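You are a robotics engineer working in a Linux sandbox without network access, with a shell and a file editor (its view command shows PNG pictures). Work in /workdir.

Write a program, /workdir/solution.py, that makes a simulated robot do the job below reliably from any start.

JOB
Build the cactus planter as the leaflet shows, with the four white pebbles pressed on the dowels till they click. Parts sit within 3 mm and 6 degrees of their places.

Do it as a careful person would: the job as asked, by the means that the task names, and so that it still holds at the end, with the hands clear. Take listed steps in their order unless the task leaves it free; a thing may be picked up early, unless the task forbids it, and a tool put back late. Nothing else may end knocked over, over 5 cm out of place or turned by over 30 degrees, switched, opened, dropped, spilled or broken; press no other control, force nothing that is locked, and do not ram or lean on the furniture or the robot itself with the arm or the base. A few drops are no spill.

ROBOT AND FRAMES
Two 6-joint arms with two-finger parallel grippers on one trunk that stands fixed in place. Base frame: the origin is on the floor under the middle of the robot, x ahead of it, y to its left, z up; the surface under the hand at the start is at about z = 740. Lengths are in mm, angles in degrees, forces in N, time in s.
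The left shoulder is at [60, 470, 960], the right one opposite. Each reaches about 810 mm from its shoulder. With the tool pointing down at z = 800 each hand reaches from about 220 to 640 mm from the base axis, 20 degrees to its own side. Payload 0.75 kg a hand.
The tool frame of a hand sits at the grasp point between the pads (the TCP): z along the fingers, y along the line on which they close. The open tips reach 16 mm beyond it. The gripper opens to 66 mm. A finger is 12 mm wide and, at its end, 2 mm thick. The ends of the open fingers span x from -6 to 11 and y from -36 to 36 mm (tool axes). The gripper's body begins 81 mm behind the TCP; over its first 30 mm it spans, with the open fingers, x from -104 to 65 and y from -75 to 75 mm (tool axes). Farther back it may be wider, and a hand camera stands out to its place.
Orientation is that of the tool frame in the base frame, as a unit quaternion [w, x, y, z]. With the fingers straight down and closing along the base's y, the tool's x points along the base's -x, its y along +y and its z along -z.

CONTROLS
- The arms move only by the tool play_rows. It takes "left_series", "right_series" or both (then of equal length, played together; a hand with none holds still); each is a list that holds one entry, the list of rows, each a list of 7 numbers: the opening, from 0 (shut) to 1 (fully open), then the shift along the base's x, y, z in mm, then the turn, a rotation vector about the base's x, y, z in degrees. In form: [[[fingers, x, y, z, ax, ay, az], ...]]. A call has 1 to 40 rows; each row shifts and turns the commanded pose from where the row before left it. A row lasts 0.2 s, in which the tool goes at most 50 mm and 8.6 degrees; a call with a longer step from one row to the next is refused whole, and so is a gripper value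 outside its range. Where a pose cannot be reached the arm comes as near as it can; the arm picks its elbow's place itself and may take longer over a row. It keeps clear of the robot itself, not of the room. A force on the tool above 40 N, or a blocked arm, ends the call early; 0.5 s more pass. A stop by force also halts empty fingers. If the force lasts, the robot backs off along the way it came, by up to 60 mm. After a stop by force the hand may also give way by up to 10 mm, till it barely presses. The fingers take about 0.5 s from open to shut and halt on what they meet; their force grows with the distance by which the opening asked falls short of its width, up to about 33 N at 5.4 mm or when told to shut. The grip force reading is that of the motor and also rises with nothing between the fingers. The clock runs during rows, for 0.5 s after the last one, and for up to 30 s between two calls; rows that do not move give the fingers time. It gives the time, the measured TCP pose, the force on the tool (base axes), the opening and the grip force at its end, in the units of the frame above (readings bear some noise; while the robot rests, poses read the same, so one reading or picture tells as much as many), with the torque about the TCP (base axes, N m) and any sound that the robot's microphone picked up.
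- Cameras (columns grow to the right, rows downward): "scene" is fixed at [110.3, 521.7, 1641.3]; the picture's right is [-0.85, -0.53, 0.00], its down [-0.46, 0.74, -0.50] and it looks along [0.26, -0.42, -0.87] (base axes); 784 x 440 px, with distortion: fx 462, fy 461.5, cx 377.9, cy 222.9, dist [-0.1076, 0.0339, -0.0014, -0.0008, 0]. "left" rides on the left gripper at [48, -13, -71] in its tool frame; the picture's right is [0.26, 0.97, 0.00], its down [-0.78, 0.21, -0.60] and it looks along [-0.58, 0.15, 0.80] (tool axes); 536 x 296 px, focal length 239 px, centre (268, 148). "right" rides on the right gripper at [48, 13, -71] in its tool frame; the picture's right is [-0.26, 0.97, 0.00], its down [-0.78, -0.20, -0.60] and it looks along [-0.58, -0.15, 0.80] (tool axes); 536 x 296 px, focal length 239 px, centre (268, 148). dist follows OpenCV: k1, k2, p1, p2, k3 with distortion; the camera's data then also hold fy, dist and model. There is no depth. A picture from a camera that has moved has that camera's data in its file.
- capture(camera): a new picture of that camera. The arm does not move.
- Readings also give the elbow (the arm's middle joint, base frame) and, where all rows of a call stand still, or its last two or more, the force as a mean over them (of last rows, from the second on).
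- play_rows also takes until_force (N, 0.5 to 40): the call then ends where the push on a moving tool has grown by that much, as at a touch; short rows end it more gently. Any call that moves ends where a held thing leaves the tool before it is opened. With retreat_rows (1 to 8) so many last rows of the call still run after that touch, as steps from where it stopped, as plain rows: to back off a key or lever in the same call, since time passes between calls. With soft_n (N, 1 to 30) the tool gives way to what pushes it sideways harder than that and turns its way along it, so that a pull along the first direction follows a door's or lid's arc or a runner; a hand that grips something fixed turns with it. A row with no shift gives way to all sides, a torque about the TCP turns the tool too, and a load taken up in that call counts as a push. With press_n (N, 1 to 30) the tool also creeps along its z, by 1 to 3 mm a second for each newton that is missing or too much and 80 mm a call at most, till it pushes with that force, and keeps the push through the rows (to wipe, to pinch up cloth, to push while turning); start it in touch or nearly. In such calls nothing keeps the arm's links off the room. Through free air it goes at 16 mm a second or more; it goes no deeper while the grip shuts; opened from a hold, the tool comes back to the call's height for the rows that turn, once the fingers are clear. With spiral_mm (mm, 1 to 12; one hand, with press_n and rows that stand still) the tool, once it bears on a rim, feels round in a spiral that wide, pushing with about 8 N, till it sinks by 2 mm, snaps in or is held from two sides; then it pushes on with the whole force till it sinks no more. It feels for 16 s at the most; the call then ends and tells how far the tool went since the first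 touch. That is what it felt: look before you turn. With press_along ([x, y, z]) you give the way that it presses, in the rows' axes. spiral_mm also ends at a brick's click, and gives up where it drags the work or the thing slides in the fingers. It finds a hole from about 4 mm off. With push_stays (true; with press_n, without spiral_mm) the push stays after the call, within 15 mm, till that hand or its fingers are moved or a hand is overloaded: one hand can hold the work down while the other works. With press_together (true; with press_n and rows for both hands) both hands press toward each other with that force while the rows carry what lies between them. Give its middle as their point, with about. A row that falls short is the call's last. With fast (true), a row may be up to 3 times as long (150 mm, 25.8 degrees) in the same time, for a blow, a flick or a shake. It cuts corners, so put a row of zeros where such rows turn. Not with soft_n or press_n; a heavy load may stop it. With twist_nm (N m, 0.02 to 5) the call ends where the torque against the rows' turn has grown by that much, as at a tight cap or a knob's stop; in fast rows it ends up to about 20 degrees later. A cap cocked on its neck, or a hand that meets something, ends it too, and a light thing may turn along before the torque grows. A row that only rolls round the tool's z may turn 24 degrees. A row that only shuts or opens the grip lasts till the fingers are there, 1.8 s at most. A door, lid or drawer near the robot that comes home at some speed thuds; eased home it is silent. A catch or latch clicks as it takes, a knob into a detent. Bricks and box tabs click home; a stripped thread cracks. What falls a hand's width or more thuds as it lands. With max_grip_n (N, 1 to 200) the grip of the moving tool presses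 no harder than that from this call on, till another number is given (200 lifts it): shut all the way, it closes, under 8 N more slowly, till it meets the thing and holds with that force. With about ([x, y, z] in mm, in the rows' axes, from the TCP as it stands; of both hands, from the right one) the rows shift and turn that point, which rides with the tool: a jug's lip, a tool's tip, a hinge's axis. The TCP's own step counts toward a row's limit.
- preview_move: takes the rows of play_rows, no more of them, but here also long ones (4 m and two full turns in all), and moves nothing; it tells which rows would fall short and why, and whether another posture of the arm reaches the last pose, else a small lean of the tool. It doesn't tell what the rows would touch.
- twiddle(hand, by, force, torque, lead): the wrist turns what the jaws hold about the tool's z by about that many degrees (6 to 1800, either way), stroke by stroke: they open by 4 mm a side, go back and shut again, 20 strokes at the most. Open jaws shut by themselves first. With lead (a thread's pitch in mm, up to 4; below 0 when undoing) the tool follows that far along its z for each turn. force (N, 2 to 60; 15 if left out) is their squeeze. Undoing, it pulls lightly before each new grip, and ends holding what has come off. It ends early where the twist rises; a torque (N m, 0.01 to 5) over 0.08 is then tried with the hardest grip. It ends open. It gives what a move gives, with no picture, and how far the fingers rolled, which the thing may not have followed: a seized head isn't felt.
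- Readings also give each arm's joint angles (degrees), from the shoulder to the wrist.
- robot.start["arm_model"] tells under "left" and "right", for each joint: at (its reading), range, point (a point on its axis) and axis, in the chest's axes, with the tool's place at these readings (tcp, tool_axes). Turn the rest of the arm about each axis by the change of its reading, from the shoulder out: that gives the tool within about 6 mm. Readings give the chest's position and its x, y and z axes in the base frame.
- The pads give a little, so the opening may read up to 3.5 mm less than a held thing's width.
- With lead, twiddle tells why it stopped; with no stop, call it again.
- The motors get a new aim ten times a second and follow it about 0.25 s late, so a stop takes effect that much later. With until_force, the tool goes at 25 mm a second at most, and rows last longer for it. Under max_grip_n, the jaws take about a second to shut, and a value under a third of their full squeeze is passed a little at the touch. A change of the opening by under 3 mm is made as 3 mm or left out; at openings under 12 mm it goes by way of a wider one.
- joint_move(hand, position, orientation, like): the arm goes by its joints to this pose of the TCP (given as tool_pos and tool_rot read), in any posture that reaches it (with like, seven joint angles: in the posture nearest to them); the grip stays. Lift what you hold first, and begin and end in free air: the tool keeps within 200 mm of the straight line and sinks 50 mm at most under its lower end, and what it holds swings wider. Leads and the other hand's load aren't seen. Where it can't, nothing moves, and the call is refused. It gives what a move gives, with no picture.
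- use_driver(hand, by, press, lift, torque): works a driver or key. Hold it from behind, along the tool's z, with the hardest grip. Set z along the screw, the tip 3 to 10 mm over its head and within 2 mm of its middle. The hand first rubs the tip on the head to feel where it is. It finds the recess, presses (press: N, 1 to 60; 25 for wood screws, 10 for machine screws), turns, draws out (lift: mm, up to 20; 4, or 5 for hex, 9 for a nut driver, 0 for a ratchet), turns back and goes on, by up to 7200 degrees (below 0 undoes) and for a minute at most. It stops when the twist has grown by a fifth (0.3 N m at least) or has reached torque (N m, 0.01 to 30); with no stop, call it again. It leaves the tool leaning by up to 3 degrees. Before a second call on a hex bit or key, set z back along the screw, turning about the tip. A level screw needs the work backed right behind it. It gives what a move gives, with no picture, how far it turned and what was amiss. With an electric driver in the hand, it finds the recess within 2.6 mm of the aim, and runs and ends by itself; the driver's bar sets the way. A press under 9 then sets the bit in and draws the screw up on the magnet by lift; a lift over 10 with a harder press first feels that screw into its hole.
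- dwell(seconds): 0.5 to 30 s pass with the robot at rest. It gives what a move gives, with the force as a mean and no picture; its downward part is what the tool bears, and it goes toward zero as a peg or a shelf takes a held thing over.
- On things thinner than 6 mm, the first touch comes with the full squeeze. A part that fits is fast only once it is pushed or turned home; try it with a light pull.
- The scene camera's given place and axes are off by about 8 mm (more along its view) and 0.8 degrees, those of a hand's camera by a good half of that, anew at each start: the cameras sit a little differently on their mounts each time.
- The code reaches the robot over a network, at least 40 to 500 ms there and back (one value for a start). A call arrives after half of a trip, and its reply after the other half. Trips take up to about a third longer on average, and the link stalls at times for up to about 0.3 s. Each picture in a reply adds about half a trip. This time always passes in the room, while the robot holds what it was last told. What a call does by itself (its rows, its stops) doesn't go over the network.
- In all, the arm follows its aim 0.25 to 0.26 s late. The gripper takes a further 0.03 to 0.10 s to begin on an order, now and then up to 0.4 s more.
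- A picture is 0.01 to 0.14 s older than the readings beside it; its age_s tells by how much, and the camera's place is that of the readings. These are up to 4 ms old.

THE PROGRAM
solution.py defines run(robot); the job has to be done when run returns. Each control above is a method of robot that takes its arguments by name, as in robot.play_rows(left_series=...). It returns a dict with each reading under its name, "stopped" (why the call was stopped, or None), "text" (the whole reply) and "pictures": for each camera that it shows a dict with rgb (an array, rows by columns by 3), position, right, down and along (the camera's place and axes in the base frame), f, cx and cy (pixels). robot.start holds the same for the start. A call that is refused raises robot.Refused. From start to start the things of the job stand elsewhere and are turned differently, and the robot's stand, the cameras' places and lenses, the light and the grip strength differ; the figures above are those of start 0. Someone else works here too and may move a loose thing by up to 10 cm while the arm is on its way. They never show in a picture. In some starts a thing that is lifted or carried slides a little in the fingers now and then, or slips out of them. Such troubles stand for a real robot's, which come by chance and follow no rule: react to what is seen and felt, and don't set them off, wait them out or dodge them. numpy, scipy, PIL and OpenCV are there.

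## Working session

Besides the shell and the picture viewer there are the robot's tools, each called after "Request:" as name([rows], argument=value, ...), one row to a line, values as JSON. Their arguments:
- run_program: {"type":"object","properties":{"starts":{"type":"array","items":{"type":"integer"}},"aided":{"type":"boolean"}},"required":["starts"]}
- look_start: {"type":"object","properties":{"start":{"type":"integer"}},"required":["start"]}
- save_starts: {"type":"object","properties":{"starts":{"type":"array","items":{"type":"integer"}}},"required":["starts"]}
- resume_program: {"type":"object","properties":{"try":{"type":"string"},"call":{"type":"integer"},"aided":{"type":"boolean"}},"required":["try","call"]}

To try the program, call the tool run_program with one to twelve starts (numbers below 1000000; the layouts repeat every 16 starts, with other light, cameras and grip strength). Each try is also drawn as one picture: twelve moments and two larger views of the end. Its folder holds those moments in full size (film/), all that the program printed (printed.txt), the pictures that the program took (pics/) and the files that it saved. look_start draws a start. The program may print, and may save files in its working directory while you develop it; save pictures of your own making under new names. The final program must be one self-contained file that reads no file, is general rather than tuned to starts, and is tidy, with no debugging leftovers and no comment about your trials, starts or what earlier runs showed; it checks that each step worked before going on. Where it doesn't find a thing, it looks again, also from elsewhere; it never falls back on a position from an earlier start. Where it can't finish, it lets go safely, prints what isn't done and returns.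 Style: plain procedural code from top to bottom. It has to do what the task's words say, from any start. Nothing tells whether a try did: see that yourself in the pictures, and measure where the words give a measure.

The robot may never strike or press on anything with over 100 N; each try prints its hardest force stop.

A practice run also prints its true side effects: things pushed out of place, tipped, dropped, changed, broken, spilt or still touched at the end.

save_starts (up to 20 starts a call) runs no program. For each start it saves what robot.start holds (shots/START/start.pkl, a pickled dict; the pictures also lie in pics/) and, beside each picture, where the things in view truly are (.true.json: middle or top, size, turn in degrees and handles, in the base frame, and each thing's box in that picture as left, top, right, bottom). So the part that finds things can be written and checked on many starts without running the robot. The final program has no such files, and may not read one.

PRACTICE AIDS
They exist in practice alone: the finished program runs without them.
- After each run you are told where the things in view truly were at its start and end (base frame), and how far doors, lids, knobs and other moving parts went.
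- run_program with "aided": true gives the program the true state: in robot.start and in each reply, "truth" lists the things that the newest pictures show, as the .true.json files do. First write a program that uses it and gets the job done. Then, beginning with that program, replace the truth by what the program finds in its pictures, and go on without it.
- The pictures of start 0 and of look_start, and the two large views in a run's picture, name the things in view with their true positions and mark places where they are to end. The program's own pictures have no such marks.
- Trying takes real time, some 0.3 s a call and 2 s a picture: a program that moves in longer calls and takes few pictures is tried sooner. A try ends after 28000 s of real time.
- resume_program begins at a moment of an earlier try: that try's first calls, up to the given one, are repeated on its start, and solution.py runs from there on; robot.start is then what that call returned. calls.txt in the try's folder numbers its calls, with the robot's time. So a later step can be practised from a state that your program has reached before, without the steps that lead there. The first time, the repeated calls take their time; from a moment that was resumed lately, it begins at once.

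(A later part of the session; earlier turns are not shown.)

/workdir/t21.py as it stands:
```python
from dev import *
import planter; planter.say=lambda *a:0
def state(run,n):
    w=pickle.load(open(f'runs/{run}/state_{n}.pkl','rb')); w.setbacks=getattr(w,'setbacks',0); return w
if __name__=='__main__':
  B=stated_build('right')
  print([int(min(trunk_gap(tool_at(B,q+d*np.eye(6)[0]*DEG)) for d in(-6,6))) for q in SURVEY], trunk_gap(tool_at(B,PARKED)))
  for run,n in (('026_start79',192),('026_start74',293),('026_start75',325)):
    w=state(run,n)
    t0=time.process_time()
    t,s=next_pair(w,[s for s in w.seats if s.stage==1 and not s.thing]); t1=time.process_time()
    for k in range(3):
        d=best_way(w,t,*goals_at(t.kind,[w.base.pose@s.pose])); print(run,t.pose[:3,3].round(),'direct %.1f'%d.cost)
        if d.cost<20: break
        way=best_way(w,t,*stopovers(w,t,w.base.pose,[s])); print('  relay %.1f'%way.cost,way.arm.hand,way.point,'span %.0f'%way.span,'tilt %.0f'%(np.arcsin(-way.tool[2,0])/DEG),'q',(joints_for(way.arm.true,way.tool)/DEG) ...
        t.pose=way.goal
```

```bash
cd /workdir; cat src/p9*; cat ed.py; cat build.sh
```

```text
# ---------------------------------------------------------------- the job

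PATIENCE = 6000.0  # seconds after which no further step is begun


def drag(world, way):
    """Slides the base over the table by the dowel in the hand, and looks where it has got to."""
    arm, base = way.arm, world.base
    hold = inverse(base.pose) @ tool_of(arm)
    tools = np.array([raised(between(base.pose, way.goal, share), -1.5) @ hold for share in np.linspace(0, 1, 13)[1:]])
    glide(world, arm, np.clip(joints_for(arm.true, tools), JOINT_LOW, JOINT_HIGH), 8)
    base.pose = way.goal
    let_go(world, arm)
    find_base(world, look_around(world, base.pose[:3, 3]), around(base.pose[:3, 3], 150))
    say("dragged", step_of(inverse(way.goal) @ base.pose) / ([DEG] * 3 + [1] * 3)) #dev


def can_drag(world, site):
    world.base.handles = DOWELS[handles(world.base.pose, site[None])[0]]
    return np.isfinite(best_way(world, world.base, site[None], np.zeros(1)).cost)


def bring_base(world):
    """Drags the base to where the arms reach all of its seats, after clearing its way."""
    for _ in range(8):
        sites, costs = ranked_sites(world)
        site = next((site for site in sites[costs < costs[-1] - 1][:30] if can_drag(world, site)), None)
        if site is None:
            break
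        blocking = [thing for thing in loose_parts(world) if in_the_way(world, thing, site[None])[0]]
        say("site", site[:2, 3], yaw_of(site) / DEG, costs[0], "stay", costs[-1], str([thing.kind for thing in blocking])) #dev
        if blocking:
            move_part(world, study(world, blocking[0]), site, [seat for seat in world.seats if seat.kind == blocking[0].kind])
        else:
            drag(world, grip(world, world.base, (site[None], np.zeros(1))))
    if world.base.pose[1, 0] > 0:
        world.base.pose = world.base.pose @ turn(2, np.pi)


def next_pair(world, seats):
    """Shares the loose parts out among these seats; returns the part and the seat that had best be done first."""
    pairs = []
    for kind in sorted({seat.kind for seat in seats}):
        own, things = [seat for seat in seats if seat.kind == kind], [thing for thing in loose_parts(world) if thing.kind == kind]
        poses = [world.base.pose @ seat.pose for seat in own]
        costs = np.array([[min(best_way(world, thing, *goals_at(kind, [pose])).cost, 30 + length((pose - thing.pose)[:3, 3]) / 100)
                           for pose in poses] for thing in things]).reshape(-1, len(own))
        for i, j in zip(*linear_sum_assignment(costs)):
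            lying = kind in CACTI and not proper(things[i])  # it needs the room that the others would take
            pairs.append((costs[i, j] + 100 * lying, things[i], own[j]))
    if not pairs:
        raise Trouble(f"a {seats[0].kind} is not to be seen")
    return max(pairs, key=lambda pair: pair[0])[1:]


def fill(world, thing, seat):
    """Brings a loose part into its seat, if need be by way of places where it is turned or changes hands."""
    if thing.kind in (*STONES, "bed"):
        thing = study(world, thing)
    goals = goals_at(seat.kind, [world.base.pose @ seat.pose])
    for _ in range(5):
        if best_way(world, thing, *goals).cost < RELAY_ONLY and (thing.kind != "pebble" or proper(thing)):
            way = take(world, thing, goals)
            fit_in(world, way.arm, seat, way.goal)
            if way.arm.held:
                set_aside(world, way.arm)
            return
        thing = move_part(world, thing, world.base.pose, [seat])
    raise Trouble(f"a {thing.kind} does not get to where it can be fitted from")


def park(world):
    """Empties both hands and takes them out of the way."""
    for arm in world.arms.values():
        if arm.held and (arm.held is world.base or arm.opening < 3):
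            if arm.held is not world.base:
                forget(world, arm.held)
            let_go(world, arm)
        if arm.held:
            rise(world, arm, 30)
            set_aside(world, arm)
    for arm in sorted(world.arms.values(), key=lambda arm: -length(arm.joints - PARKED)):
        glide(world, arm, route(world, arm, PARKED))
        set_opening(world, arm, FULL_OPENING)


def open_seats(world):
    return [seat for seat in world.seats if seat.thing is None or not seat.done and seat.tries < TRIES]


def build(world):
    """Goes on with the leaflet's steps in their order; last, the cacti and then the bed are set straight."""
    while open_seats(world) and world.time < PATIENCE:
        world.robot.keep(world) #dev
        seats = open_seats(world)
        unclicked = [seat for seat in seats if seat.thing and seat.kind == "pebble"]
        if unclicked:
            press_home(world, unclicked[0])
        elif seats_due(world):
            fill(world, *next_pair(world, seats_due(world)))
        else:
            straighten(world, seats[-1])


def step_back(world):
    """Empties the hands and leaves them well clear, with a camera on the planter."""
    try:
        park(world)
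        if world.base:
            arm, point = world.arms["right"], world.base.pose[:3, 3]
            travel_to(world, arm, vantage(world, arm, turn(2, np.arange(0, 120, 20) * DEG) @ TOOL_DOWN, point + 140 * UP)[0])
    except (Trouble, world.robot.Refused) as trouble:
        print(f"Letting go, since {trouble}.")
        for arm in world.arms.values():
            world.robot.play_rows(**{arm.hand + "_series": [[[1, 0, 0, 0, 0, 0, 0]] * 3 + [[1, 0, 0, 20, 0, 0, 0]] * 4]})


def run(robot):
    world = new_world(robot)
    wake(world)
    for _ in range(15):
        try:
            park(world)
            survey(world)
            if not open_seats(world):
                break
            if not riders(world, world.base):
                bring_base(world)
            build(world)
        except (Trouble, robot.Refused, np.linalg.LinAlgError) as trouble:
            print(f"Looking again, since {trouble}.")
            world.setbacks += 1
            say("TROUBLE", robot.n, str(trouble)) #dev
        if world.time > PATIENCE:
            break
    step_back(world)
    for seat in world.seats:
        if seat.thing is None:
            print(f"Not done: a {seat.kind} is not in its place.")
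        elif not seat.done:
            print("Not done: a pebble was not heard to click." if seat.kind == "pebble" else f"Not done: the {seat.kind} sits askew.")
    if all(seat.thing and seat.done for seat in world.seats):
        print("The planter is built.")
def sub(path, a, b, n=1):
    s=open('/workdir/src/'+path).read(); assert s.count(a)>=1, (path, a); open('/workdir/src/'+path,'w').write(s.replace(a,b) if n==0 else s.replace(a,b,n))
def cut(path, a, b, new):
    s=open('/workdir/src/'+path).read(); i=s.index(a); j=s.index(b,i) if b else len(s); open('/workdir/src/'+path,'w').write(s[:i]+new+s[j:])
P1,P2,P3,P4,P5,P6,P7,P8,P9='p1_geometry.py p2_shapes.py p3_motion.py p4_vision.py p5_find.py p6_plan.py p7_look.py p8_handle.py p9_job.py'.split()
#!/bin/bash
# build.sh -> planter.py ; build.sh final -> solution.py without #dev lines ; build.sh TAIL.py -> solution.py = planter.py + tail
cd /workdir
cat src/p[0-9]*.py > planter.py
if [ "$1" = final ]; then grep -v '#dev$' planter.py > solution.py
elif [ -n "$1" ]; then cat planter.py "$1" > solution.py; fi
```

```bash
cd /workdir; sed -n 288,362p src/p6*
```

```text
        along = abs(away[..., 0] * np.cos(yaws) + away[..., 1] * np.sin(yaws)) - 98
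        across = abs(away[..., 1] * np.cos(yaws) - away[..., 0] * np.sin(yaws)) - 53
        out |= np.hypot(np.maximum(along, 0), np.maximum(across, 0)) < margin * min(1, 0.2 + 1.6 * share)
    return out


def in_the_way(world, thing, sites):
    pose = pose_of(thing)
    points = apply(pose, SHAPES[thing.kind][0].points[::4 if thing.kind in BOARDS else 8])
    points = points[length(points[:, :2] - world.base.pose[:2, 3]) < 400]
    return swept(world.base.pose, sites, points, 8 if thing.kind in BOARDS else 18).any(1)


def ranked_sites(world):
    """Poses to which the base might be dragged, the best first, with their costs."""
    start = world.base.pose
    sites = np.array([start] + [flat_pose(x, y, start[2, 3], yaw_of(start) + spin * DEG) for x in range(350, 540, 15)
                                for y in range(-150, 151, 15) for spin in range(-60, 61, 10)])
    sites = sites[handles(start, sites).any(1)]
    moved, turned = length(sites[:, :2, 3] - start[:2, 3]), length(sites[:, :2, 0] - start[:2, 0])
    costs = site_costs(world, sites) + 1.5 * (moved > 0) + moved / 150 + 2 * turned
    corners = CORNERS["base"] @ np.swapaxes(sites[:, :3, :3], 1, 2) + sites[:, None, :3, 3]
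    costs[1:][((corners[1:, :, 0] < FRONT_EDGE) | (height_at(world.clutter, corners[1:]) > TABLE)).any(1)] = np.inf
    for thing in world.things:
        if thing is not world.base and thing.holder is None:
            rows = np.flatnonzero(costs[1:] < costs[0]) + 1
            toll = np.inf if thing.kind in (*BOARDS, "bed") else 5 if thing.kind in CACTI else 2
            costs[rows[in_the_way(world, thing, sites[rows])]] += toll
    order = np.argsort(costs)
    order = order[costs[order] <= costs[0]]
    return sites[order], costs[order]


def proper(thing):
    """Whether a loose part lies the way up in which it is to be fitted."""
    return pose_of(thing)[2, 2] > 0.85 or thing.kind.endswith("slat") and abs(pose_of(thing)[2, 2]) > 0.7


def ways_to_rest(thing):
    """Turns in which the thing may be let go of, so that it settles as needed, with their costs."""
    now = pose_from(pose_of(thing)[:3, :3], np.zeros(3))
    if thing.kind == "pebble":
        leans, costs = ((0, 15, 27, 90), (0, 1, 3, 12)) if now[2, 2] > -0.7 else ((90, 112), (0, 2))
        return turn(1, np.array(leans) * DEG - lean_of(now)) @ turn(2, -np.arctan2(now[1, 2], now[0, 2])) @ now, np.array(costs)
    if thing.kind in CACTI:
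        return np.array([now, turn(0, np.pi / 2), np.eye(4)]), np.array([4 * proper(thing), 2, 3])
    return np.array([np.eye(4), turn(0, 35 * DEG)]), np.array([0, 4])


def free_places(world, thing, site, rest):
    """Random poses, with costs, in which the thing lies turned so on free, level ground, clear of the base's way to the site."""
    poses = turn(2, world.dice.uniform(0, 2 * np.pi, 8000 if thing.kind in CACTI and not proper(thing) else 2000)) @ rest
    poses[:, :2, 3] = world.dice.uniform((FRONT_EDGE, -450), (620, 450), (len(poses), 2))
    heights = height_map(world, [thing])
    ground = height_at(heights, poses[:, :3, 3])
    poses[:, 2, 3] = ground - (CORNERS[thing.kind] @ rest[2, :3]).min()
    points = np.vstack([piece.points for piece in SHAPES[thing.kind]])
    points = points[::len(points) // 50] @ np.swapaxes(poses[:, :3, :3], 1, 2) + poses[:, None, :3, 3]
    free = (ground < TABLE + 10) & (points[..., 0].min(1) > FRONT_EDGE)
    free &= (height_at(widened(heights, 4), points).max(1) < ground + 2) & (height_at(heights, points).min(1) > ground - 2)
    free[free] = ~swept(world.base.pose, site[None], points[free].reshape(-1, 3), 28).reshape(-1, points.shape[1]).any(1)
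    if not free.any():
        raise Trouble(f"there is no room to put the {thing.kind} down")
    costs = 1.5 * (height_at(widened(heights, 9), points).max(1) > ground + 2)
    costs += length(poses[:, :3, 3] - pose_of(thing)[:3, 3]) / 300
    costs += 2 * (1 + poses[:, 0, 2]) * (abs(rest[2, 2]) < 0.6)  # it is best stood up if its foot points away
    return poses[free], costs[free]


def onward_costs(world, thing, site, seats, poses):
    """The cost of taking the part to one of the seats from each of these poses, which differ in place and yaw alone."""
    saved = snapshot(world)
    others = loose_parts(world) if site is not world.base.pose else []
    world.base.pose, thing.pose, thing.holder = site, poses[0], None
    ground = np.full((1, 1), apply(poses[0], CORNERS[thing.kind])[:, 2].min())
```

```bash
cd /workdir; cat src/p4*
```

```text
# ---------------------------------------------------------------- what is known

ARM_DOUBT = np.r_[np.array([1.0, 0.6, 0.8, 2.4, 1.5, 2.0]) * DEG,  # joint offsets
                  np.full(3, 0.4 * DEG), 4, 4, 4,  # camera mount
                  np.full(3, 0.25 * DEG), 4, 3, 2,  # shoulder
                  1, 1]  # upper arm and forearm
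VIEW_DOUBT = np.r_[np.full(3, 0.06 * DEG), np.full(3, 0.25)]
SIZE_DOUBT = 0.3  # how far a whole outline may lie outside or inside the shape
GLARE = 0.12  # pixels by which the bright side of an edge spreads over the dark side


def new_world(robot):
    """The unknowns are both arms' calibration and every thing's pose.

    spread is their covariance, drift how far they have been moved since it was last updated."""
    doubt = np.r_[ARM_DOUBT, ARM_DOUBT, np.ones(6 * 22)]
    world = SimpleNamespace(robot=robot, arms={hand: new_arm(hand) for hand in HANDS}, things=[],
                            spread=np.diag(doubt**2), drift=np.zeros(len(doubt)), clutter=np.full((1, 1), TABLE),
                            base=None, seats=leaflet(), clicks=0, surveys=0, setbacks=0, dice=np.random.default_rng(0))
    for i, arm in enumerate(world.arms.values()):
        arm.slot = slice(20 * i, 20 * i + 20)
    note(world, robot.start)
    return world


def doubts(across, height, lean, yaw):
    """Standard deviations of a pose, from mm and degrees."""
    return np.array([lean * DEG, lean * DEG, yaw * DEG, across, across, height])


def loosen(world, thing, doubt):
    """Forgets how well the thing's pose was known."""
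    world.spread[thing.slot, :] = world.spread[:, thing.slot] = world.drift[thing.slot] = 0
    world.spread[thing.slot, thing.slot] = np.diag(doubt**2)


def add_thing(world, kind, pose, doubt):
    """A thing's pose is given in the frame of its holder: the room, an arm's tool or another thing."""
    first = min(set(range(40, len(world.spread), 6)) - {thing.slot.start for thing in world.things})
    thing = SimpleNamespace(kind=kind, pose=pose, holder=None, slot=slice(first, first + 6))
    world.things.append(thing)
    loosen(world, thing, doubt)
    return thing


def forget(world, thing):
    world.things = [other for other in world.things if other is not thing]


def riders(world, thing):
    return [other for other in world.things if other.holder is thing]


def holder_frame(thing, view=None):
    if thing.holder is None:
        return np.eye(4)
    if not hasattr(thing.holder, "hand"):
        return pose_of(thing.holder, view)
    if view is not None and view.arm is thing.holder:
        return tool_at(view.arm.true, view.joints)
    return tool_of(thing.holder)


def pose_of(thing, view=None):
    return holder_frame(thing, view) @ thing.pose


# ---------------------------------------------------------------- pictures

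def stated_camera(picture):
    return pose_from(np.array([picture[way] for way in ("right", "down", "along")]).T, picture["position"])


def new_view(arm, picture):
    return SimpleNamespace(arm=arm, joints=joints_for(arm.stated, stated_camera(picture) @ inverse(arm.stated.mount)),
                           opening=arm.opening, rgb=np.ascontiguousarray(picture["rgb"], np.uint8),
                           focus=picture["f"], middle=np.array([picture["cx"], picture["cy"]]) - 0.5)


def camera_of(view):
    return tool_at(view.arm.true, view.joints) @ view.arm.true.mount


def pixels_of(view, camera, points):
    """Where points show in the picture; those behind the camera fall far outside it."""
    seen = (points - camera[:3, 3]) @ camera[:3, :3]
    pixels = seen[..., :2] / np.maximum(seen[..., 2:], 1) * view.focus + view.middle
    return np.where(seen[..., 2:] > 15, pixels, -1e4)


def pixel_rays(view, camera, stride):
    rows, columns = np.mgrid[0:view.rgb.shape[0]:stride, 0:view.rgb.shape[1]:stride]
    pixels = np.c_[columns.ravel(), rows.ravel()] + (stride - 1) / 2
    return np.c_[(pixels - view.middle) / view.focus, np.ones(len(pixels))] @ camera[:3, :3].T, rows.shape


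def sample(image, pixels):
    """The image's values at an array of pixels with two leading axes; 0 outside it."""
    pixels = np.clip(pixels, -100, 2000).astype(np.float32)
    return cv2.remap(image, pixels[..., 0], pixels[..., 1], cv2.INTER_LINEAR)


def mask_fingers(view, margin=1.0):
    """view.clear becomes 1 where the fingers leave the picture free."""
    rays, shape = pixel_rays(view, view.arm.true.mount, 4)
    clear = np.ones(len(rays), np.float32)
    for side, pieces in FINGERS.items():
        for piece in pieces:
            hits = hit_distances(piece, shift(y=side * view.opening / 2), view.arm.true.mount[:3, 3], rays, margin)
            clear[np.isfinite(hits)] = 0
    view.clear = cv2.resize(clear.reshape(shape), view.rgb.shape[1::-1])


# hue in degrees, its tolerance, and the least saturation
HUES = {"blue": (152, 32, 0.16), "orange": (-37, 17, 0.36), "red": (2, 17, 0.3), "pink": (29, 13, 0.35),
        "yellow": (-83, 12, 0.42), "lime": (-107, 12, 0.27), "green": (-130, 15, 0.24), "teal": (-151, 14, 0.22),
        "wood": (-60, 14, 0.31)}


def ramp(values, zero, one):
    return np.clip((values - zero) / (one - zero), 0, 1)


def table_colour(views):
    """The colour that the bare table has in one camera."""
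    grid = np.stack(np.meshgrid(np.arange(320, 620, 8), np.arange(-500, 500, 8), [TABLE]), -1)[:, :, 0]
    colours = []
    for view in views:
        pixels = pixels_of(view, camera_of(view), grid)
        colours.append(sample(view.rgb, pixels)[sample(view.clear, pixels) > 0.99])
    colours = np.concatenate(colours).astype(float) + 1
    warmth = colours[:, 0] / colours[:, 2]
    colours = colours[(warmth > 1.08) & (warmth < 1.7) & (colours[:, 1] > 90)]
    if len(colours) < 500:
        raise Trouble("the table is not to be seen")
    unclipped = colours[colours.max(1) < 250]
    return np.median(unclipped if len(unclipped) > 200 else colours, 0)


def paint(view):
    """view.maps tells for each colour how much each pixel looks like it, from 0 to 255."""
    smooth = cv2.GaussianBlur(view.rgb.astype(np.float32), (0, 0), 0.7)
    red, green, blue = cv2.split(np.log(smooth / view.arm.table_colour.astype(np.float32) + 0.04))
    across, upward = red - green + 0.09, blue - green - 0.17
    hue, saturation = np.degrees(np.arctan2(upward, across)), np.hypot(across, upward)
    light = np.maximum(red, np.maximum(green, blue - 0.17))
    maps = {name: ramp(abs((hue - middle + 180) % 360 - 180), 1.3 * width, 0.7 * width)
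            * ramp(saturation, 0.8 * least, 1.2 * least) for name, (middle, width, least) in HUES.items()}
    maps["blue"] *= ramp(light, -1.1, -0.7)
    maps["dark"] = np.maximum(ramp(light, -0.45, -0.75) * (1 - maps["orange"]), maps["red"])
    maps["white"] = ramp(saturation, 0.18, 0.09) * ramp(light, -0.6, -0.3)
    table = ramp(np.hypot(red - green, blue - green), 0.12, 0.06) * ramp(light, -0.8, -0.5)
    maps["pebble"] = 0.4 * maps["white"] + 0.6 * ramp(blue, -0.4, 0.6)
    maps["bare"] = np.maximum(table, ramp(smooth[..., 1], 235, 248))
    grain = cv2.GaussianBlur(abs(green - cv2.medianBlur(green, 5)), (0, 0), 4)
    maps["gravel"] = ramp(grain, 0.006, 0.018) * ramp(cv2.GaussianBlur(saturation, (0, 0), 3), 0.3, 0.22) \
        * ramp(cv2.GaussianBlur(light, (0, 0), 3), -0.7, -0.4)
    maps["planter"] = np.maximum(maps["orange"], np.maximum(maps["dark"], maps["gravel"]))
    view.maps = {name: (values * 255).astype(np.uint8) for name, values in maps.items()}


# ---------------------------------------------------------------- fitting outlines

def hidden(world, view, eye, points):
    """Which points lie behind a known thing."""
    out = np.zeros(len(points), bool)
    for thing in world.things:
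        pose = pose_of(thing, view)
        for piece in SHAPES[thing.kind]:
            out |= hit_distances(piece, pose, eye, points - eye, -0.3) < 0.995
    return out


def outline(world, view, things):
    """Visible points on the outlines of the things, with the outward direction in the picture."""
    camera = camera_of(view)
    eye = camera[:3, 3]
    parts = []
    for number, thing in enumerate(things):
        pose = pose_of(thing, view)
        local_eye = apply(inverse(pose), eye)
        for piece in SHAPES[thing.kind]:
            facing = np.einsum("nij,nj->ni", piece.faces, local_eye - piece.points) > 0
            rim = facing[:, 0] != facing[:, 1]
            points, ways = piece.points[rim], piece.ways[rim]
            outward = np.cross(ways, points - local_eye)
            outward *= (np.sign(((points - piece.centre) * outward).sum(1)) / length(outward))[:, None]
            points = points + piece.rounding * (outward - piece.faces[rim].sum(1))
            parts.append((np.full(len(points), number), np.full(len(points), COLOURS.index(piece.colour)), points,
                          apply(pose, points), ways @ pose[:3, :3].T, outward @ pose[:3, :3].T))
    owner, colour, local, points, ways, outward = map(np.concatenate, zip(*parts))
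    pixels = pixels_of(view, camera, points)
    keep = sample(view.clear, pixels[None])[0] > 0.5
    keep[keep] = ~hidden(world, view, eye, points[keep])
    normals = (outward @ camera[:3, :3])[:, :2]
    span = np.minimum(length(pixels_of(view, camera, points + ways) - pixels), 20)
    scale = view.focus / length(points - eye)
    return SimpleNamespace(owner=owner[keep], colour=colour[keep], local=local[keep], pixels=pixels[keep],
                           normals=normals[keep] / length(normals[keep])[:, None], span=span[keep], scale=scale[keep])


def find_edges(world, view, things, reach):
    """Looks up to reach pixels to both sides of each outline point for the true edge.

    Far searches go by where the piece's colour ends, near ones by the sharpest change there."""
    edges = outline(world, view, things)
    rows = np.arange(len(edges.owner))
    edges.off, edges.trust = np.zeros(len(rows)), np.zeros(len(rows))
    if not len(rows):
        return edges
    stride, width = max(0.5, reach / 12), 5
    steps = int(reach / stride) + width + 1
    offsets = np.arange(-steps, steps + 1) * stride
    inner = slice(width, -width)
    lines = edges.pixels[:, None] + edges.normals[:, None] * offsets[:, None]
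    beside = edges.normals[:, None, ::-1] * [1, -1]
    colours = sum(sample(view.rgb, lines + beside * k).astype(np.float32) for k in (-1, 0, 1)) / 3
    change = (np.roll(colours, -1, 1) - np.roll(colours, 1, 1))[:, inner]
    contrast = length(change)
    ends = np.zeros(contrast.shape, np.float32)
    for index in np.unique(edges.colour):
        name, own = COLOURS[index], edges.colour == index
        if name == "hole":
            contrast[own] = np.maximum(change[own].sum(2), 0) / np.sqrt(3)
        if name in view.maps:
            step = np.r_[np.ones(width), 0, -np.ones(width)][None] / width / 255
            ends[own] = cv2.filter2D(sample(view.maps[name], lines[own]), cv2.CV_32F, step)[:, inner]
        else:
            ends[own] = np.minimum(contrast[own] / 40, 1)
    clear = cv2.erode(sample(view.clear, lines), np.ones((1, 7)))[:, inner] > 0.6
    signal = ends if reach > 4 else contrast
    peaks = (signal >= np.roll(signal, 1, 1)) & (signal >= np.roll(signal, -1, 1)) & clear
    peaks[:, [0, -1]] = False
    strength = peaks * (ends if reach > 4 else contrast * np.clip(ends + 0.2, 0, 1))
    best = np.clip((strength * np.exp(-0.5 * (offsets[inner] / reach) ** 2)).argmax(1), 1, signal.shape[1] - 2)
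    low, peak, high = (signal[rows, best + k] for k in (-1, 0, 1))
    edges.off = offsets[inner][best] + stride * np.clip((high - low) / (4 * peak - 2 * low - 2 * high + 1e-3), -1, 1)
    edges.off += GLARE * np.sign(change[rows, best].sum(1))
    edges.trust = ramp(strength[rows, best], *((0.2, 0.6) if reach > 4 else (1.5, 7)))
    edges.span *= clear[:, clear.shape[1] // 2]
    return edges


def influence(world, view, thing, origin):
    """How each unknown, and last the view's own error, moves the thing against the camera."""
    arm = view.arm
    out = np.zeros((6, len(world.spread) + 6))
    out[:, -6:] = twists(camera_of(view), origin)
    own = out[:, arm.slot]
    own[:, 6:12] = -out[:, -6:]
    while True:
        frame = holder_frame(thing, view).copy()
        frame[:3, 3] = pose_of(thing, view)[:3, 3]
        out[:, thing.slot] = twists(frame, origin)
        if thing.holder is None or hasattr(thing.holder, "hand"):
            break
        thing = thing.holder
    if thing.holder is arm:
        out[:, -6:] = 0
        return out
    links = arm_links(arm.true, view.joints)
    own[:, :6] = -joint_twists(arm.true, view.joints, origin)
    own[:, 12:18] = -twists(arm.true.shoulder, origin)
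    own[3:, 18:] = -np.c_[links[1][:3, 2], links[2][:3, 0]]
    return out


def misfits(view, camera, pose, edges, rows):
    """How far outline points lie outside their edges, and how that grows as the thing moves."""
    points = apply(pose, edges.local[rows])
    seen = (points - camera[:3, 3]) @ camera[:3, :3]
    normals = edges.normals[rows]
    slopes = seen[:, :2] / seen[:, 2:]
    errors = ((slopes * view.focus + view.middle - edges.pixels[rows]) * normals).sum(1) - edges.off[rows]
    pull = (np.c_[normals, -(normals * slopes).sum(1)] * view.focus / seen[:, 2:]) @ camera[:3, :3].T
    return errors, np.c_[np.cross(points - pose[:3, 3], pull), pull]


def solve_out(matrix, vector, doubt):
    """Normal equations without their last unknowns, which have this doubt."""
    n = len(matrix) - len(doubt)
    gain = np.linalg.solve(matrix[n:, n:] + np.diag(doubt**-2.0), matrix[n:, :n]).T
    return matrix[:n, :n] - gain @ matrix[n:, :n], vector[:n] - gain @ vector[n:]


def view_equations(world, view, things, edges, blur):
    camera = camera_of(view)
    size = len(world.spread) + 6
    matrix, vector = np.zeros((size, size)), np.zeros(size)
    for number, thing in enumerate(things):
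        rows = (edges.owner == number) & (edges.trust > 0)
        if rows.sum() < 4:
            continue
        pose = pose_of(thing, view)
        errors, slopes = misfits(view, camera, pose, edges, rows)
        weights = edges.trust[rows] * np.minimum(edges.span[rows] / 3, 1) / (1 + (errors / (1.6 * blur)) ** 2) ** 2 / blur**2
        holes = edges.colour[rows] == COLOURS.index("hole")
        slopes = np.c_[slopes, slopes, edges.scale[rows] * holes, edges.scale[rows] * ~holes]
        shape_doubt = np.r_[np.full(3, 0.1 / length(CORNERS[thing.kind]).max()), np.full(3, 0.1), SIZE_DOUBT, SIZE_DOUBT]
        small, side = solve_out(slopes.T @ (slopes * weights[:, None]), slopes.T @ (weights * errors), shape_doubt)
        moves = influence(world, view, thing, pose[:3, 3])
        matrix += moves.T @ small @ moves
        vector += moves.T @ side
    return solve_out(matrix, vector, VIEW_DOUBT)


def take_step(world, step):
    world.drift += step
    for arm in world.arms.values():
        build, change = arm.true, step[arm.slot]
        build.offsets = build.offsets + change[:6]
        build.mount = build.mount @ nudge(change[6:12])
        build.shoulder = build.shoulder @ nudge(change[12:18])
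        build.upper += change[18]
        build.fore += change[19]
    for thing in world.things:
        place = thing.pose[:3, 3] + step[thing.slot][3:]
        thing.pose = nudge(step[thing.slot]) @ thing.pose
        thing.pose[:3, 3] = place


def adjust(world, views, things, reaches, learn=True):
    """Fits the calibration and the things' poses to the edges in the views, from coarse to fine."""
    prior = np.linalg.inv(world.spread)
    for reach in reaches:
        found = [find_edges(world, view, things, reach) for view in views]
        for blur in (reach / 2, reach / 3):
            matrix, vector = prior.copy(), prior @ world.drift
            for view, edges in zip(views, found):
                more_matrix, more_vector = view_equations(world, view, things, edges, blur)
                matrix += more_matrix
                vector += more_vector
            take_step(world, -np.linalg.solve(matrix, vector))
    if learn:
        spread = np.linalg.inv(matrix)
        world.spread = (spread + spread.T) / 2
        world.drift[:] = 0


def support(world, views, things):
    """The length, in pixels, of the things' visible outline, and the share of it that lies on edges."""
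    seen = matched = 0.0
    for view in views:
        edges = find_edges(world, view, things, 2.5)
        seen += edges.span.sum()
        matched += (edges.span * edges.trust * ramp(abs(edges.off) / np.maximum(1, 0.7 * edges.scale), 1.6, 0.6)).sum()
    return seen, matched / max(seen, 1)


def snapshot(world):
    return (world.spread.copy(), world.drift.copy(), [(arm, copy(arm.true)) for arm in world.arms.values()],
            [(thing, thing.pose, thing.holder) for thing in world.things])


def restore(world, saved):
    spread, drift, builds, things = saved
    world.spread, world.drift = spread.copy(), drift.copy()
    world.things = [thing for thing, _, _ in things]
    for arm, build in builds:
        arm.true = copy(build)
    for thing, pose, holder in things:
        thing.pose, thing.holder = pose, holder
```

```bash
cd /workdir; cat src/p5*; cat tail_dev.py
```

```text
# ---------------------------------------------------------------- finding things

CELL = 3.0
FOUND = 0.5  # the share of a thing's outline that must lie on edges
SURE = 0.75  # and the share beyond which no better match is looked for
WHOLE_TABLE = (200, 740, -660, 660)
NEAREST = 240.0  # the table does not come nearer to the robot than this
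BOARDS = ("slat board", "cactus board")
CACTI = ("flat cactus", "round cactus", "tall cactus")
STONES = (*CACTI, "pebble")
KIT = {"base": 1, "bed": 1, "long slat": 4, "short slat": 2, **dict.fromkeys(CACTI, 1), "pebble": 4}
# the colour map that shows a thing from above, its size there, and heights at which to look for it
TOPS = {"base": ("orange", 196, 106, [756]), "bed": ("gravel", 140, 50, [796]),
        "long slat": ("dark", 190, 22, [756]), "short slat": ("red", 100, 22, [756]),
        "pebble": ("pebble", 20, 20, [757]), "round cactus": ("lime", 24, 24, [760, 776]),
        "tall cactus": ("green", 19, 19, [755, 785]), "flat cactus": ("teal", 19, 19, [753, 780])}


def grid_of(region, z):
    xs, ys = np.meshgrid(np.arange(region[0], region[1], CELL), np.arange(region[2], region[3], CELL), indexing="ij")
    return np.dstack([xs, ys, np.full(xs.shape, z)]).astype(np.float32)


def covered(view, things):
    """A mask of the pixels that these things fill."""
    camera = camera_of(view)
    mask = np.zeros(view.rgb.shape[:2], np.uint8)
    for thing in things:
        pose = pose_of(thing, view)
        for piece in SHAPES[thing.kind]:
            pixels = pixels_of(view, camera, apply(pose, piece.corners))
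            if pixels.min() > -1e4:
                cv2.fillConvexPoly(mask, cv2.convexHull(pixels.round().astype(np.int32)), 1)
    return cv2.dilate(mask, np.ones((5, 5))) > 0


def from_above(views, images, grid):
    """The images' weighted sum at the points of a level grid, and the sum of the weights."""
    out = np.zeros(grid.shape[:2] + (2,), np.float32)
    for view, image in zip(views, images):
        camera = camera_of(view).astype(np.float32)
        pixels = pixels_of(view, camera, grid)
        squared = (grid[..., 0] - camera[0, 3]) ** 2 + (grid[..., 1] - camera[1, 3]) ** 2
        height = max(camera[2, 3] - grid[0, 0, 2], 1)
        weight = sample(view.clear, pixels) * (height**2 / (squared + height**2)) ** 3 * min(300 / height, 1.2) ** 2
        out[..., 0] += sample(image, pixels) * weight / 255
        out[..., 1] += weight
    return out


def box_contrast(above, size_x, size_y, yaw):
    """How much more of the colour lies in a turned box around each cell than just outside it."""
    half = int(np.hypot(size_x, size_y) / 2 / CELL) + 5
    xs, ys = np.mgrid[-half:half + 1, -half:half + 1] * CELL
    along = abs(xs * np.cos(yaw) + ys * np.sin(yaw)) - size_x / 2
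    across = abs(ys * np.cos(yaw) - xs * np.sin(yaw)) - size_y / 2
    means = []
    for zone in (np.maximum(along, across) < 0, (along < 0) & (abs(across - 6) < 4.5), (across < 0) & (abs(along - 6) < 4.5)):
        means.append(cv2.filter2D(above, -1, (zone / zone.sum()).astype(np.float32), borderType=cv2.BORDER_CONSTANT))
    inside, sides, ends = (mean[..., 0] / (mean[..., 1] + 0.02) for mean in means)
    return (inside - (sides + ends) / 2) * ramp(means[0][..., 1], 0.1, 0.5)


def candidates(world, views, kind, region, count, lift=0):
    """The likeliest places of a thing of this kind, lift above its usual height: point and yaw."""
    colour, size_x, size_y, heights = TOPS[kind]
    parts = [thing for thing in world.things if thing.kind in KIT and thing.kind != "base"]
    if kind == "base" and world.seats[0].thing:
        colour, heights, parts = "planter", [760, 790], []
    images = [view.maps[colour] * ~covered(view, parts) if kind != "pebble" else view.maps[colour] for view in views]
    yaws = [0.0] if size_x < 30 else np.arange(0, 180, 5 if size_x > 3 * size_y else 7.5) * DEG
    trials, scores = [], []
    for z in np.add(heights, lift):
        grid = grid_of(region, z)
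        above = from_above(views, images, grid)
        seen = ramp(above[..., 1], 0.02, 0.2)
        above = np.dstack([above[..., 0] / (above[..., 1] + 1e-3) * seen, seen])
        trials += [(z, yaw) for yaw in yaws]
        scores += [box_contrast(above, size_x, size_y, yaw) for yaw in yaws]
    score, which = np.max(scores, 0), np.argmax(scores, 0)
    score[(height_at(world.clutter, grid) > TABLE) | (grid[..., 0] < NEAREST)] = 0
    found = []
    while len(found) < count and score.max() > 0.04:
        cell = np.unravel_index(score.argmax(), score.shape)
        z, yaw = trials[which[cell]]
        found.append((np.array([*grid[cell][:2], z], float), yaw))
        near = apply(inverse(flat_pose(*found[-1][0], yaw)), grid)
        score[(abs(near[..., 0]) < size_x / 2 + 12) & (abs(near[..., 1]) < size_y / 2 + 9)] = 0
    return found


def height_at(heights, points):
    """Looks points up in a map of the whole table."""
    rows = np.clip(((points[..., 0] - WHOLE_TABLE[0]) / CELL + 0.5).astype(int), 0, heights.shape[0] - 1)
    columns = np.clip(((points[..., 1] - WHOLE_TABLE[2]) / CELL + 0.5).astype(int), 0, heights.shape[1] - 1)
    return heights[rows, columns]


def ground_under(world, points):
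    """The height of the table, board, base plate or seated slat or bed under each point."""
    points = np.atleast_2d(points)
    ground = np.full(len(points), TABLE)
    for thing in world.things:
        if thing.kind in (*BOARDS, "base") or thing.kind not in STONES and thing.holder is world.base:
            pose, corners = pose_of(thing), SHAPES[thing.kind][0].corners
            over = (abs(apply(inverse(pose), points)[:, :2]) < corners.max(0)[:2]).all(1)
            ground[over] = np.maximum(ground[over], pose[2, 3] + corners[:, 2].max())
    return ground


def set_down(world, kind, pose):
    """The pose raised or lowered until the thing rests on the ground under its middle, or a slat on that under both halves."""
    if kind in BOARDS or kind == "base":
        return shift(z=TABLE + (PLATE / 2 if kind == "base" else 4) - pose[2, 3]) @ pose
    reach = np.linspace(0, CORNERS[kind][:, 0].max() - 8, 9) * kind.endswith("slat")
    ground = min(ground_under(world, pose[:3, 3] + np.outer(side * reach, pose[:3, 0])).max() for side in (-1, 1))
    return shift(z=ground - apply(pose, CORNERS[kind])[:, 2].min()) @ pose


def ways_to_lie(kind, yaw):
    """Groups of turns in which such a thing comes to rest, the usual first, each with its doubt."""
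    level, loose = doubts(6, 0.3, 0.2, 20), doubts(6, 4, 12, 20)
    around = np.arange(0, 360, 45) * DEG
    if kind.endswith("slat"):
        return [[(turn(2, yaw), doubts(6, 5, 8, 6))],
                [(turn(2, yaw) @ turn(0, roll * DEG), doubts(6, 5, 12, 6)) for roll in (-35, 35, 90)]]
    if kind == "pebble":
        return [[(turn(2, angle), level) for angle in around[:4]],
                [(turn(2, angle) @ turn(0, np.pi / 2), doubts(6, 0.7, 8, 20)) for angle in around[:4]]]
    if kind in CACTI:
        tilts = (75, 115) if kind == "round cactus" else (90,)
        return [[(turn(2, angle), doubts(6, 0.5, 1, 20)) for angle in around[:4]],
                [(turn(2, angle) @ turn(0, tilt * DEG), loose) for angle in around for tilt in tilts]]
    return [[(turn(2, yaw), level)]]


def lookalikes(kind):
    """Moves of a thing that leave much of its outline where it was."""
    if kind in STONES:
        return turn(2, np.arange(0, 360, 45) * DEG)
    return [shift(x, y) for x in (0, -7, 7, -14, 14) for y in (0, -7, 7)] if kind == "bed" else []


def best_fit(world, views, things, trials, slack):
    """Tries poses of the first thing, each with its doubt and perhaps slack mm off; gives back the best one fitted."""
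    saved, fits = snapshot(world), []
    for things[0].pose, doubt in trials:
        loosen(world, things[0], doubt)
        adjust(world, views, things, reaches_for(views, things[0], slack), learn=False)
        seen, share = support(world, views, things)
        share, merit = (share, seen * (share - 0.4)) if seen > 40 else (0.0, -np.inf)
        fits.append(SimpleNamespace(pose=things[0].pose, doubt=doubt, share=share, merit=merit))
        restore(world, saved)
    return max(fits, key=lambda fit: fit.merit)


def reaches_for(views, thing, slack):
    """How far, in pixels, to search round by round for the edges of a thing that may be slack mm off."""
    scale = max([view.focus / length(camera_of(view)[:3, 3] - pose_of(thing, view)[:3, 3]) for view in views], default=1)
    return [reach for reach in slack * scale * 0.62 ** np.arange(5) if reach > 4] + [3.9, 3, 2]


def nearest_views(views, point, count):
    """The views that show the point largest and from above."""
    def merit(view):
        camera = camera_of(view)
        ring = point + circle(8) * 15
        return sample(view.clear, pixels_of(view, camera, ring)[None]).mean() / length(camera[:3, 3] - point)
    ranked = sorted(views, key=merit, reverse=True)
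    return [view for view in ranked[:count] if merit(view) > 0]


def hollowness(views, pose):
    """Above 0 if the views show a dark hole in the foot of a pebble posed so, below 0 if they show none."""
    rings = apply(pose, [circle(12) * radius - UP * PEBBLE / 2 for radius in (1.2, 2.4, 6.5, 7.5)])
    total = 0.0
    for view in views:
        camera = camera_of(view)
        ray, pixels = rings.mean((0, 1)) - camera[:3, 3], pixels_of(view, camera, rings)
        facing, light = ray @ pose[:3, 2] / length(ray), sample(view.rgb, pixels).sum(2)
        if facing > 0.15 and sample(view.clear, pixels).min() > 0.5:
            total += (1 - light[:2].mean() / max(np.median(light[2:]), 1) - 0.35 * facing) * facing / length(ray)
    return total


def recognise(world, views, thing, point, yaw):
    """Tries the ways in which the thing may lie at the point, gives it the best one and returns its support."""
    views, whole, fits = nearest_views(views, point, 6), [thing] + riders(world, thing), []
    for group in ways_to_lie(thing.kind, yaw):
        trials = [(set_down(world, thing.kind, shift(*point) @ rotation), doubt) for rotation, doubt in group]
        best = best_fit(world, views, whole, trials, 7)
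        if len(lookalikes(thing.kind)) and best.share > (0.3 if thing.kind in STONES else 0.1):
            best = best_fit(world, views, whole, [(best.pose @ move, best.doubt) for move in lookalikes(thing.kind)], 3)
        fits.append(best)
        if best.share > 0.8 and thing.kind != "pebble":
            break
    best = max(fits, key=lambda fit: fit.merit)
    say("   fits", [fit.share for fit in fits], [fit.merit for fit in fits]) #dev
    thing.pose = best.pose
    if thing.kind == "pebble":
        thing.pose = max(thing.pose, thing.pose @ turn(1, np.pi), key=lambda pose: hollowness(views, pose))
    loosen(world, thing, best.doubt)
    say("  recognise", thing.kind, best.share, thing.pose[:3, 3], lean_of(thing.pose) / DEG) #dev
    return best.share


def overlaps(world, thing):
    """Whether the thing would lie within another one."""
    points = apply(thing.pose, np.r_[np.zeros((1, 3)), SHAPES[thing.kind][0].corners * 0.3])
    for other in world.things:
        planes = SHAPES[other.kind][0].planes
        depth = (apply(inverse(pose_of(other)), points) @ planes[:, :3].T + planes[:, 3]).max(1)
        if other is not thing and (depth < -1).mean() > 0.4:
            return True
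    return False


def missing(world, kind):
    return KIT[kind] - sum(thing.kind == kind for thing in world.things)


def discover(world, views, kind, region=WHOLE_TABLE):
    """Adds the things of this kind that the views show and that are not yet known; doubtful ones come last."""
    doubtful = []
    for point, yaw in (place for lift in (0, 42) if missing(world, kind)
                       for place in candidates(world, views, kind, region, KIT[kind] + (2 if lift else 4), lift)):
        thing = add_thing(world, kind, shift(*point), doubts(6, 4, 12, 20))
        share = recognise(world, views, thing, point, yaw) * (thing.pose[0, 3] > NEAREST and not overlaps(world, thing))
        if share < SURE:
            doubtful.append((share, thing.pose, np.sqrt(np.diag(world.spread)[thing.slot])))
            forget(world, thing)
        if not missing(world, kind):
            return
    for share, pose, doubt in sorted(doubtful, key=lambda fit: -fit[0]):
        if share > FOUND and missing(world, kind):
            thing = add_thing(world, kind, pose, doubt)
            if overlaps(world, thing):
                forget(world, thing)


def map_clutter(world, views):
    """The heights of whatever is on the table but not of the kit, as far as no view shows bare table through it."""
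    images = [np.where(covered(view, world.things), 255, view.maps["bare"]).astype(np.uint8) for view in views]
    filled = grid_of(WHOLE_TABLE, 0)[..., 0] > 340
    heights = np.full(filled.shape, TABLE, np.float32)
    for z in np.arange(TABLE + 10, TABLE + 200, 25):
        above = from_above(views, images, grid_of(WHOLE_TABLE, z))
        filled &= above[..., 0] <= 0.3 * above[..., 1]
        filled = cv2.morphologyEx(filled.astype(np.uint8), cv2.MORPH_OPEN, np.ones((11, 11))) > 0
        heights[filled] = z + 20
    world.clutter = cv2.dilate(heights, np.ones((5, 5)))


def blue_patches(views):
    """The middles of the two largest blue patches, the left one first, with yaws of at most 45 degrees."""
    grid = grid_of(WHOLE_TABLE, TABLE + 8)
    above = from_above(views, [view.maps["blue"] for view in views], grid)
    blue = above[..., 0] / (above[..., 1] + 0.02)
    filled = cv2.morphologyEx(blue, cv2.MORPH_CLOSE, np.ones((15, 15))) > 0.5
    labels = cv2.connectedComponents(cv2.morphologyEx(filled.astype(np.uint8), cv2.MORPH_OPEN, np.ones((21, 21))))[1]
    found = []
    for _ in BOARDS:
        mean = cv2.blur(blue, (75, 75), borderType=cv2.BORDER_CONSTANT) * (labels > 0)
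        cell = np.unravel_index(mean.argmax(), mean.shape)
        if mean[cell] < 0.25:
            raise Trouble("the two boards are not to be seen")
        patch = (labels == labels[cell]) & (length(grid - grid[cell]) < 195)
        middle, _, angle = cv2.minAreaRect(np.ascontiguousarray(grid[patch][:, :2]))
        found.append((np.array([*middle, TABLE]), ((angle + 45) % 90 - 45) * DEG))
        blue[patch] = labels[patch] = 0
    return sorted(found, key=lambda patch: -patch[0][1])


def calibrate(world, views):
    """Finds both arms' true geometry from the boards and the base, which are large enough to find without it."""
    for view in views:
        mask_fingers(view, 5)
    for arm in world.arms.values():
        arm.table_colour = table_colour([view for view in views if view.arm is arm])
    for view in views:
        paint(view)
    orange = candidates(world, views, "base", WHOLE_TABLE, 1)
    if not orange:
        raise Trouble("the base is not to be seen")
    places = blue_patches(views) + orange
    blank, trials = snapshot(world), []
    for quarters in ((1, 1, 2), (0, 1, 2), (1, 0, 2), (0, 0, 2)):
        restore(world, blank)
        for kind, (point, yaw), quarter in zip((*BOARDS, "base"), places, quarters):
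            pose = set_down(world, kind, flat_pose(*point, yaw - quarter * np.pi / 2))
            add_thing(world, kind, pose, doubts(20, 0.05, 0.02, 10))
        adjust(world, views, world.things, [50, 40, 30, 24, 18, 14, 10, 7, 5, 3], learn=False)
        trials.append((min(support(world, views, [thing])[1] for thing in world.things), snapshot(world)))
        if trials[-1][0] > 0.7:
            break
    share, best = max(trials, key=lambda trial: trial[0])
    say("calibrated", [trial[0] for trial in trials]) #dev
    if share < FOUND:
        restore(world, blank)
        raise Trouble("the boards and the base are not clearly seen")
    restore(world, best)
    for view in views:
        mask_fingers(view)
    board = world.things[1]
    ways, shares = (board.pose, board.pose @ turn(2, np.pi)), []
    for board.pose in ways:
        shares.append(support(world, views, [board])[1])
    board.pose = ways[np.argmax(shares)]
    adjust(world, views, world.things, [3, 2])
    world.base = world.things[2]


def run(robot, run=run):
    import sys, pickle, os, time, traceback; sys.path.insert(0, '/workdir'); import devlog, json
    np.set_printoptions(precision=2, suppress=True, linewidth=200)
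    robot = devlog.Log(robot, globals())
    opts = json.load(open('opts.json' if os.path.exists('opts.json') else '/workdir/v/opts.json')); json.dump(opts, open('opts.json', 'w'))
    globals().update(opts.get('set', {}))
    if 'stages' in opts: globals()['open_seats'] = lambda world, f=open_seats: [s for s in f(world) if s.stage in opts['stages']]
    try: run(robot)
    except Exception:
        say(traceback.format_exc()); print(traceback.format_exc()[-400:])
    print('cpu %.0f' % time.process_time())
```

```bash
cd /workdir; cp -r src src_030; cat t26.py | head -70; cat > t49.py <<'E'
import glob,re,numpy as np,collections
num=lambda s:[float(x) for x in re.findall(r'-?\d+\.?\d*(?:e-?\d+)?',s)]
out=[]
for f in sorted(glob.glob('runs/029_*/dev.txt')+glob.glob('runs/030_*/dev.txt')):
    L=open(f).read().split('\n'); seq=[]
    for i,l in enumerate(L):
        if l.startswith('  align'): seq.append(num(l)[-1])
        elif seq and not l.startswith('HEARD'):
            lag=m=0
            for a,b in zip(seq,seq[1:]):
                lag=max(lag+min(max(-a,0),6)-1.5*max(b-a,0),0); m=max(m,lag)
            out.append((m,f[5:18],i,len(seq),seq[-1],l[:50])); seq=[]
out.sort(reverse=True)
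print(len(out),np.percentile([o[0] for o in out],[50,90,97,99]))
for o in out[:22]: print(o)
E
python t49.py
```

```text
from t21 import *
from t17 import stream
def views_of(run,w,lo,hi):
    out=[]
    for n,(name,kw,r,t) in enumerate(stream(run)):
        if n>hi: break
        if 'left_tool_pos' in r: note(w,r)
        if n>=lo and name=='capture':
            v=new_view(w.arms[kw['camera']],r['pictures'][kw['camera']]); mask_fingers(v); paint(v); v.n=n; out.append(v)
    return out
def states(run): return sorted(int(p.split('_')[-1][:-4]) for p in glob.glob(f'runs/{run}/state_*'))
if __name__=='__main__':
    run='027_start91'; w=state(run,1059); V=views_of(run,w,998,1133); ims=[]
    for t in w.things:
        if t.kind in CACTI[::2]:
            p=t.pose[:3,3]
            for v in nearest_views(V,p,5):
                c=pixels_of(v,camera_of(v),p-[0,0,3]).astype(int); px=v.rgb[c[1]-2:c[1]+3,c[0]-2:c[0]+3].reshape(-1,3).mean(0); r,g,b=np.log(px/v.arm.table_colour+.04)
                print(t.kind,v.n,v.arm.hand,px.round(),'hue %.0f sat %.2f'%(np.degrees(np.arctan2(b-g-.17,r-g+.09)),np.hypot(b-g-.17,r-g+.09)),[v.maps[k][c[1],c[0]] for k in('green','teal')])
                ims.append(draw(w,v,[t],3,crop=(p,130)))
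    save(ims,5); print([a.table_colour for a in w.arms.values()])
1063 [0.005  2.828  3.8871 4.7728]
(45.074999999999996, '029_start102/', 965, 10, 0.32, '  lower [ 1.31 -0.45  0.17] [ 1.01  0.39 -1.24] la')
(39.24, '030_start129/', 526, 10, -4.14, 'TROUBLE 527 the left arm stopped: stopped in row 1')
(5.37, '029_start107/', 368, 5, 3.79, ' > aligned 424 long slat true-mine [0.1 1.9 0.3] z')
(5.35, '030_start129/', 129, 4, 1.82, ' grip 7.4 of 8 tilt 28.0 joints [43.74 59.1  52.22')
(5.29, '030_start135/', 476, 4, 2.66, ' > aligned 545 pebble true-mine [-0.4 -1.3 -0.3] z')
(5.185, '029_start117/', 485, 5, 4.33, ' > aligned 557 pebble true-mine [ 1.1  1.2 -0.7] z')
(5.044999999999999, '030_start137/', 853, 6, 1.43, '  lower [ 0.26  0.17 -0.02] [ 0.25 -0.12 -0.28] la')
(4.915000000000001, '029_start111/', 865, 5, 2.43, ' > aligned 968 bed true-mine [-0.6  3.1  0.4] z 82')
(4.82, '029_start97/d', 408, 5, 2.56, ' > aligned 521 pebble true-mine [-1.1  0.   0.6] z')
(4.819999999999999, '030_start134/', 201, 7, 4.13, ' > aligned 275 short slat true-mine [0.  1.1 0.6] ')
(4.8100000000000005, '029_start98/d', 546, 5, 2.18, ' > aligned 600 bed true-mine [0.5 0.4 1.2] z 826.0')
(4.75, '029_start108/', 211, 6, 3.19, ' > aligned 256 short slat true-mine [0.6 1.1 0.7] ')
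(4.665, '029_start117/', 565, 3, 2.34, ' grip 23.2 of 24.58 tilt -7.0 joints [   6.4    56')
(4.65, '029_start97/d', 130, 4, 2.9, ' > aligned 226 long slat true-mine [-1.5 -0.2 -0.6')
(4.449999999999999, '030_start131/', 819, 3, 0.22, ' grip 49.9 of 50.0 tilt 7.0 joints [  42.14   46.1')
(4.425000000000001, '030_start129/', 150, 3, 1.32, ' > aligned 177 long slat true-mine [-0.3 -1.1  0.8')
(4.38, '029_start109/', 392, 4, 2.61, ' > aligned 437 pebble true-mine [ 1.6 -0.6 -1.4] z')
(4.365, '030_start134/', 431, 2, -14.18, 'TROUBLE 530 the left arm stopped: it could not go ')
(4.364999999999998, '029_start111/', 752, 3, 1.17, ' > aligned 844 pebble true-mine [0.8 2.5 0.2] z 82')
(4.31, '029_start117/', 277, 5, 5.07, ' grip 21.0 of 22 tilt 14.0 joints [58.25 52.71 59.')
(4.295, '030_start129/', 187, 3, 1.03, ' > aligned 215 long slat true-mine [ 1.3 -1.6  1.5')
(4.295, '029_start107/', 471, 3, 1.08, ' grip 21.6 of 23.35 tilt -7.0 joints [  -2.12   53')
```

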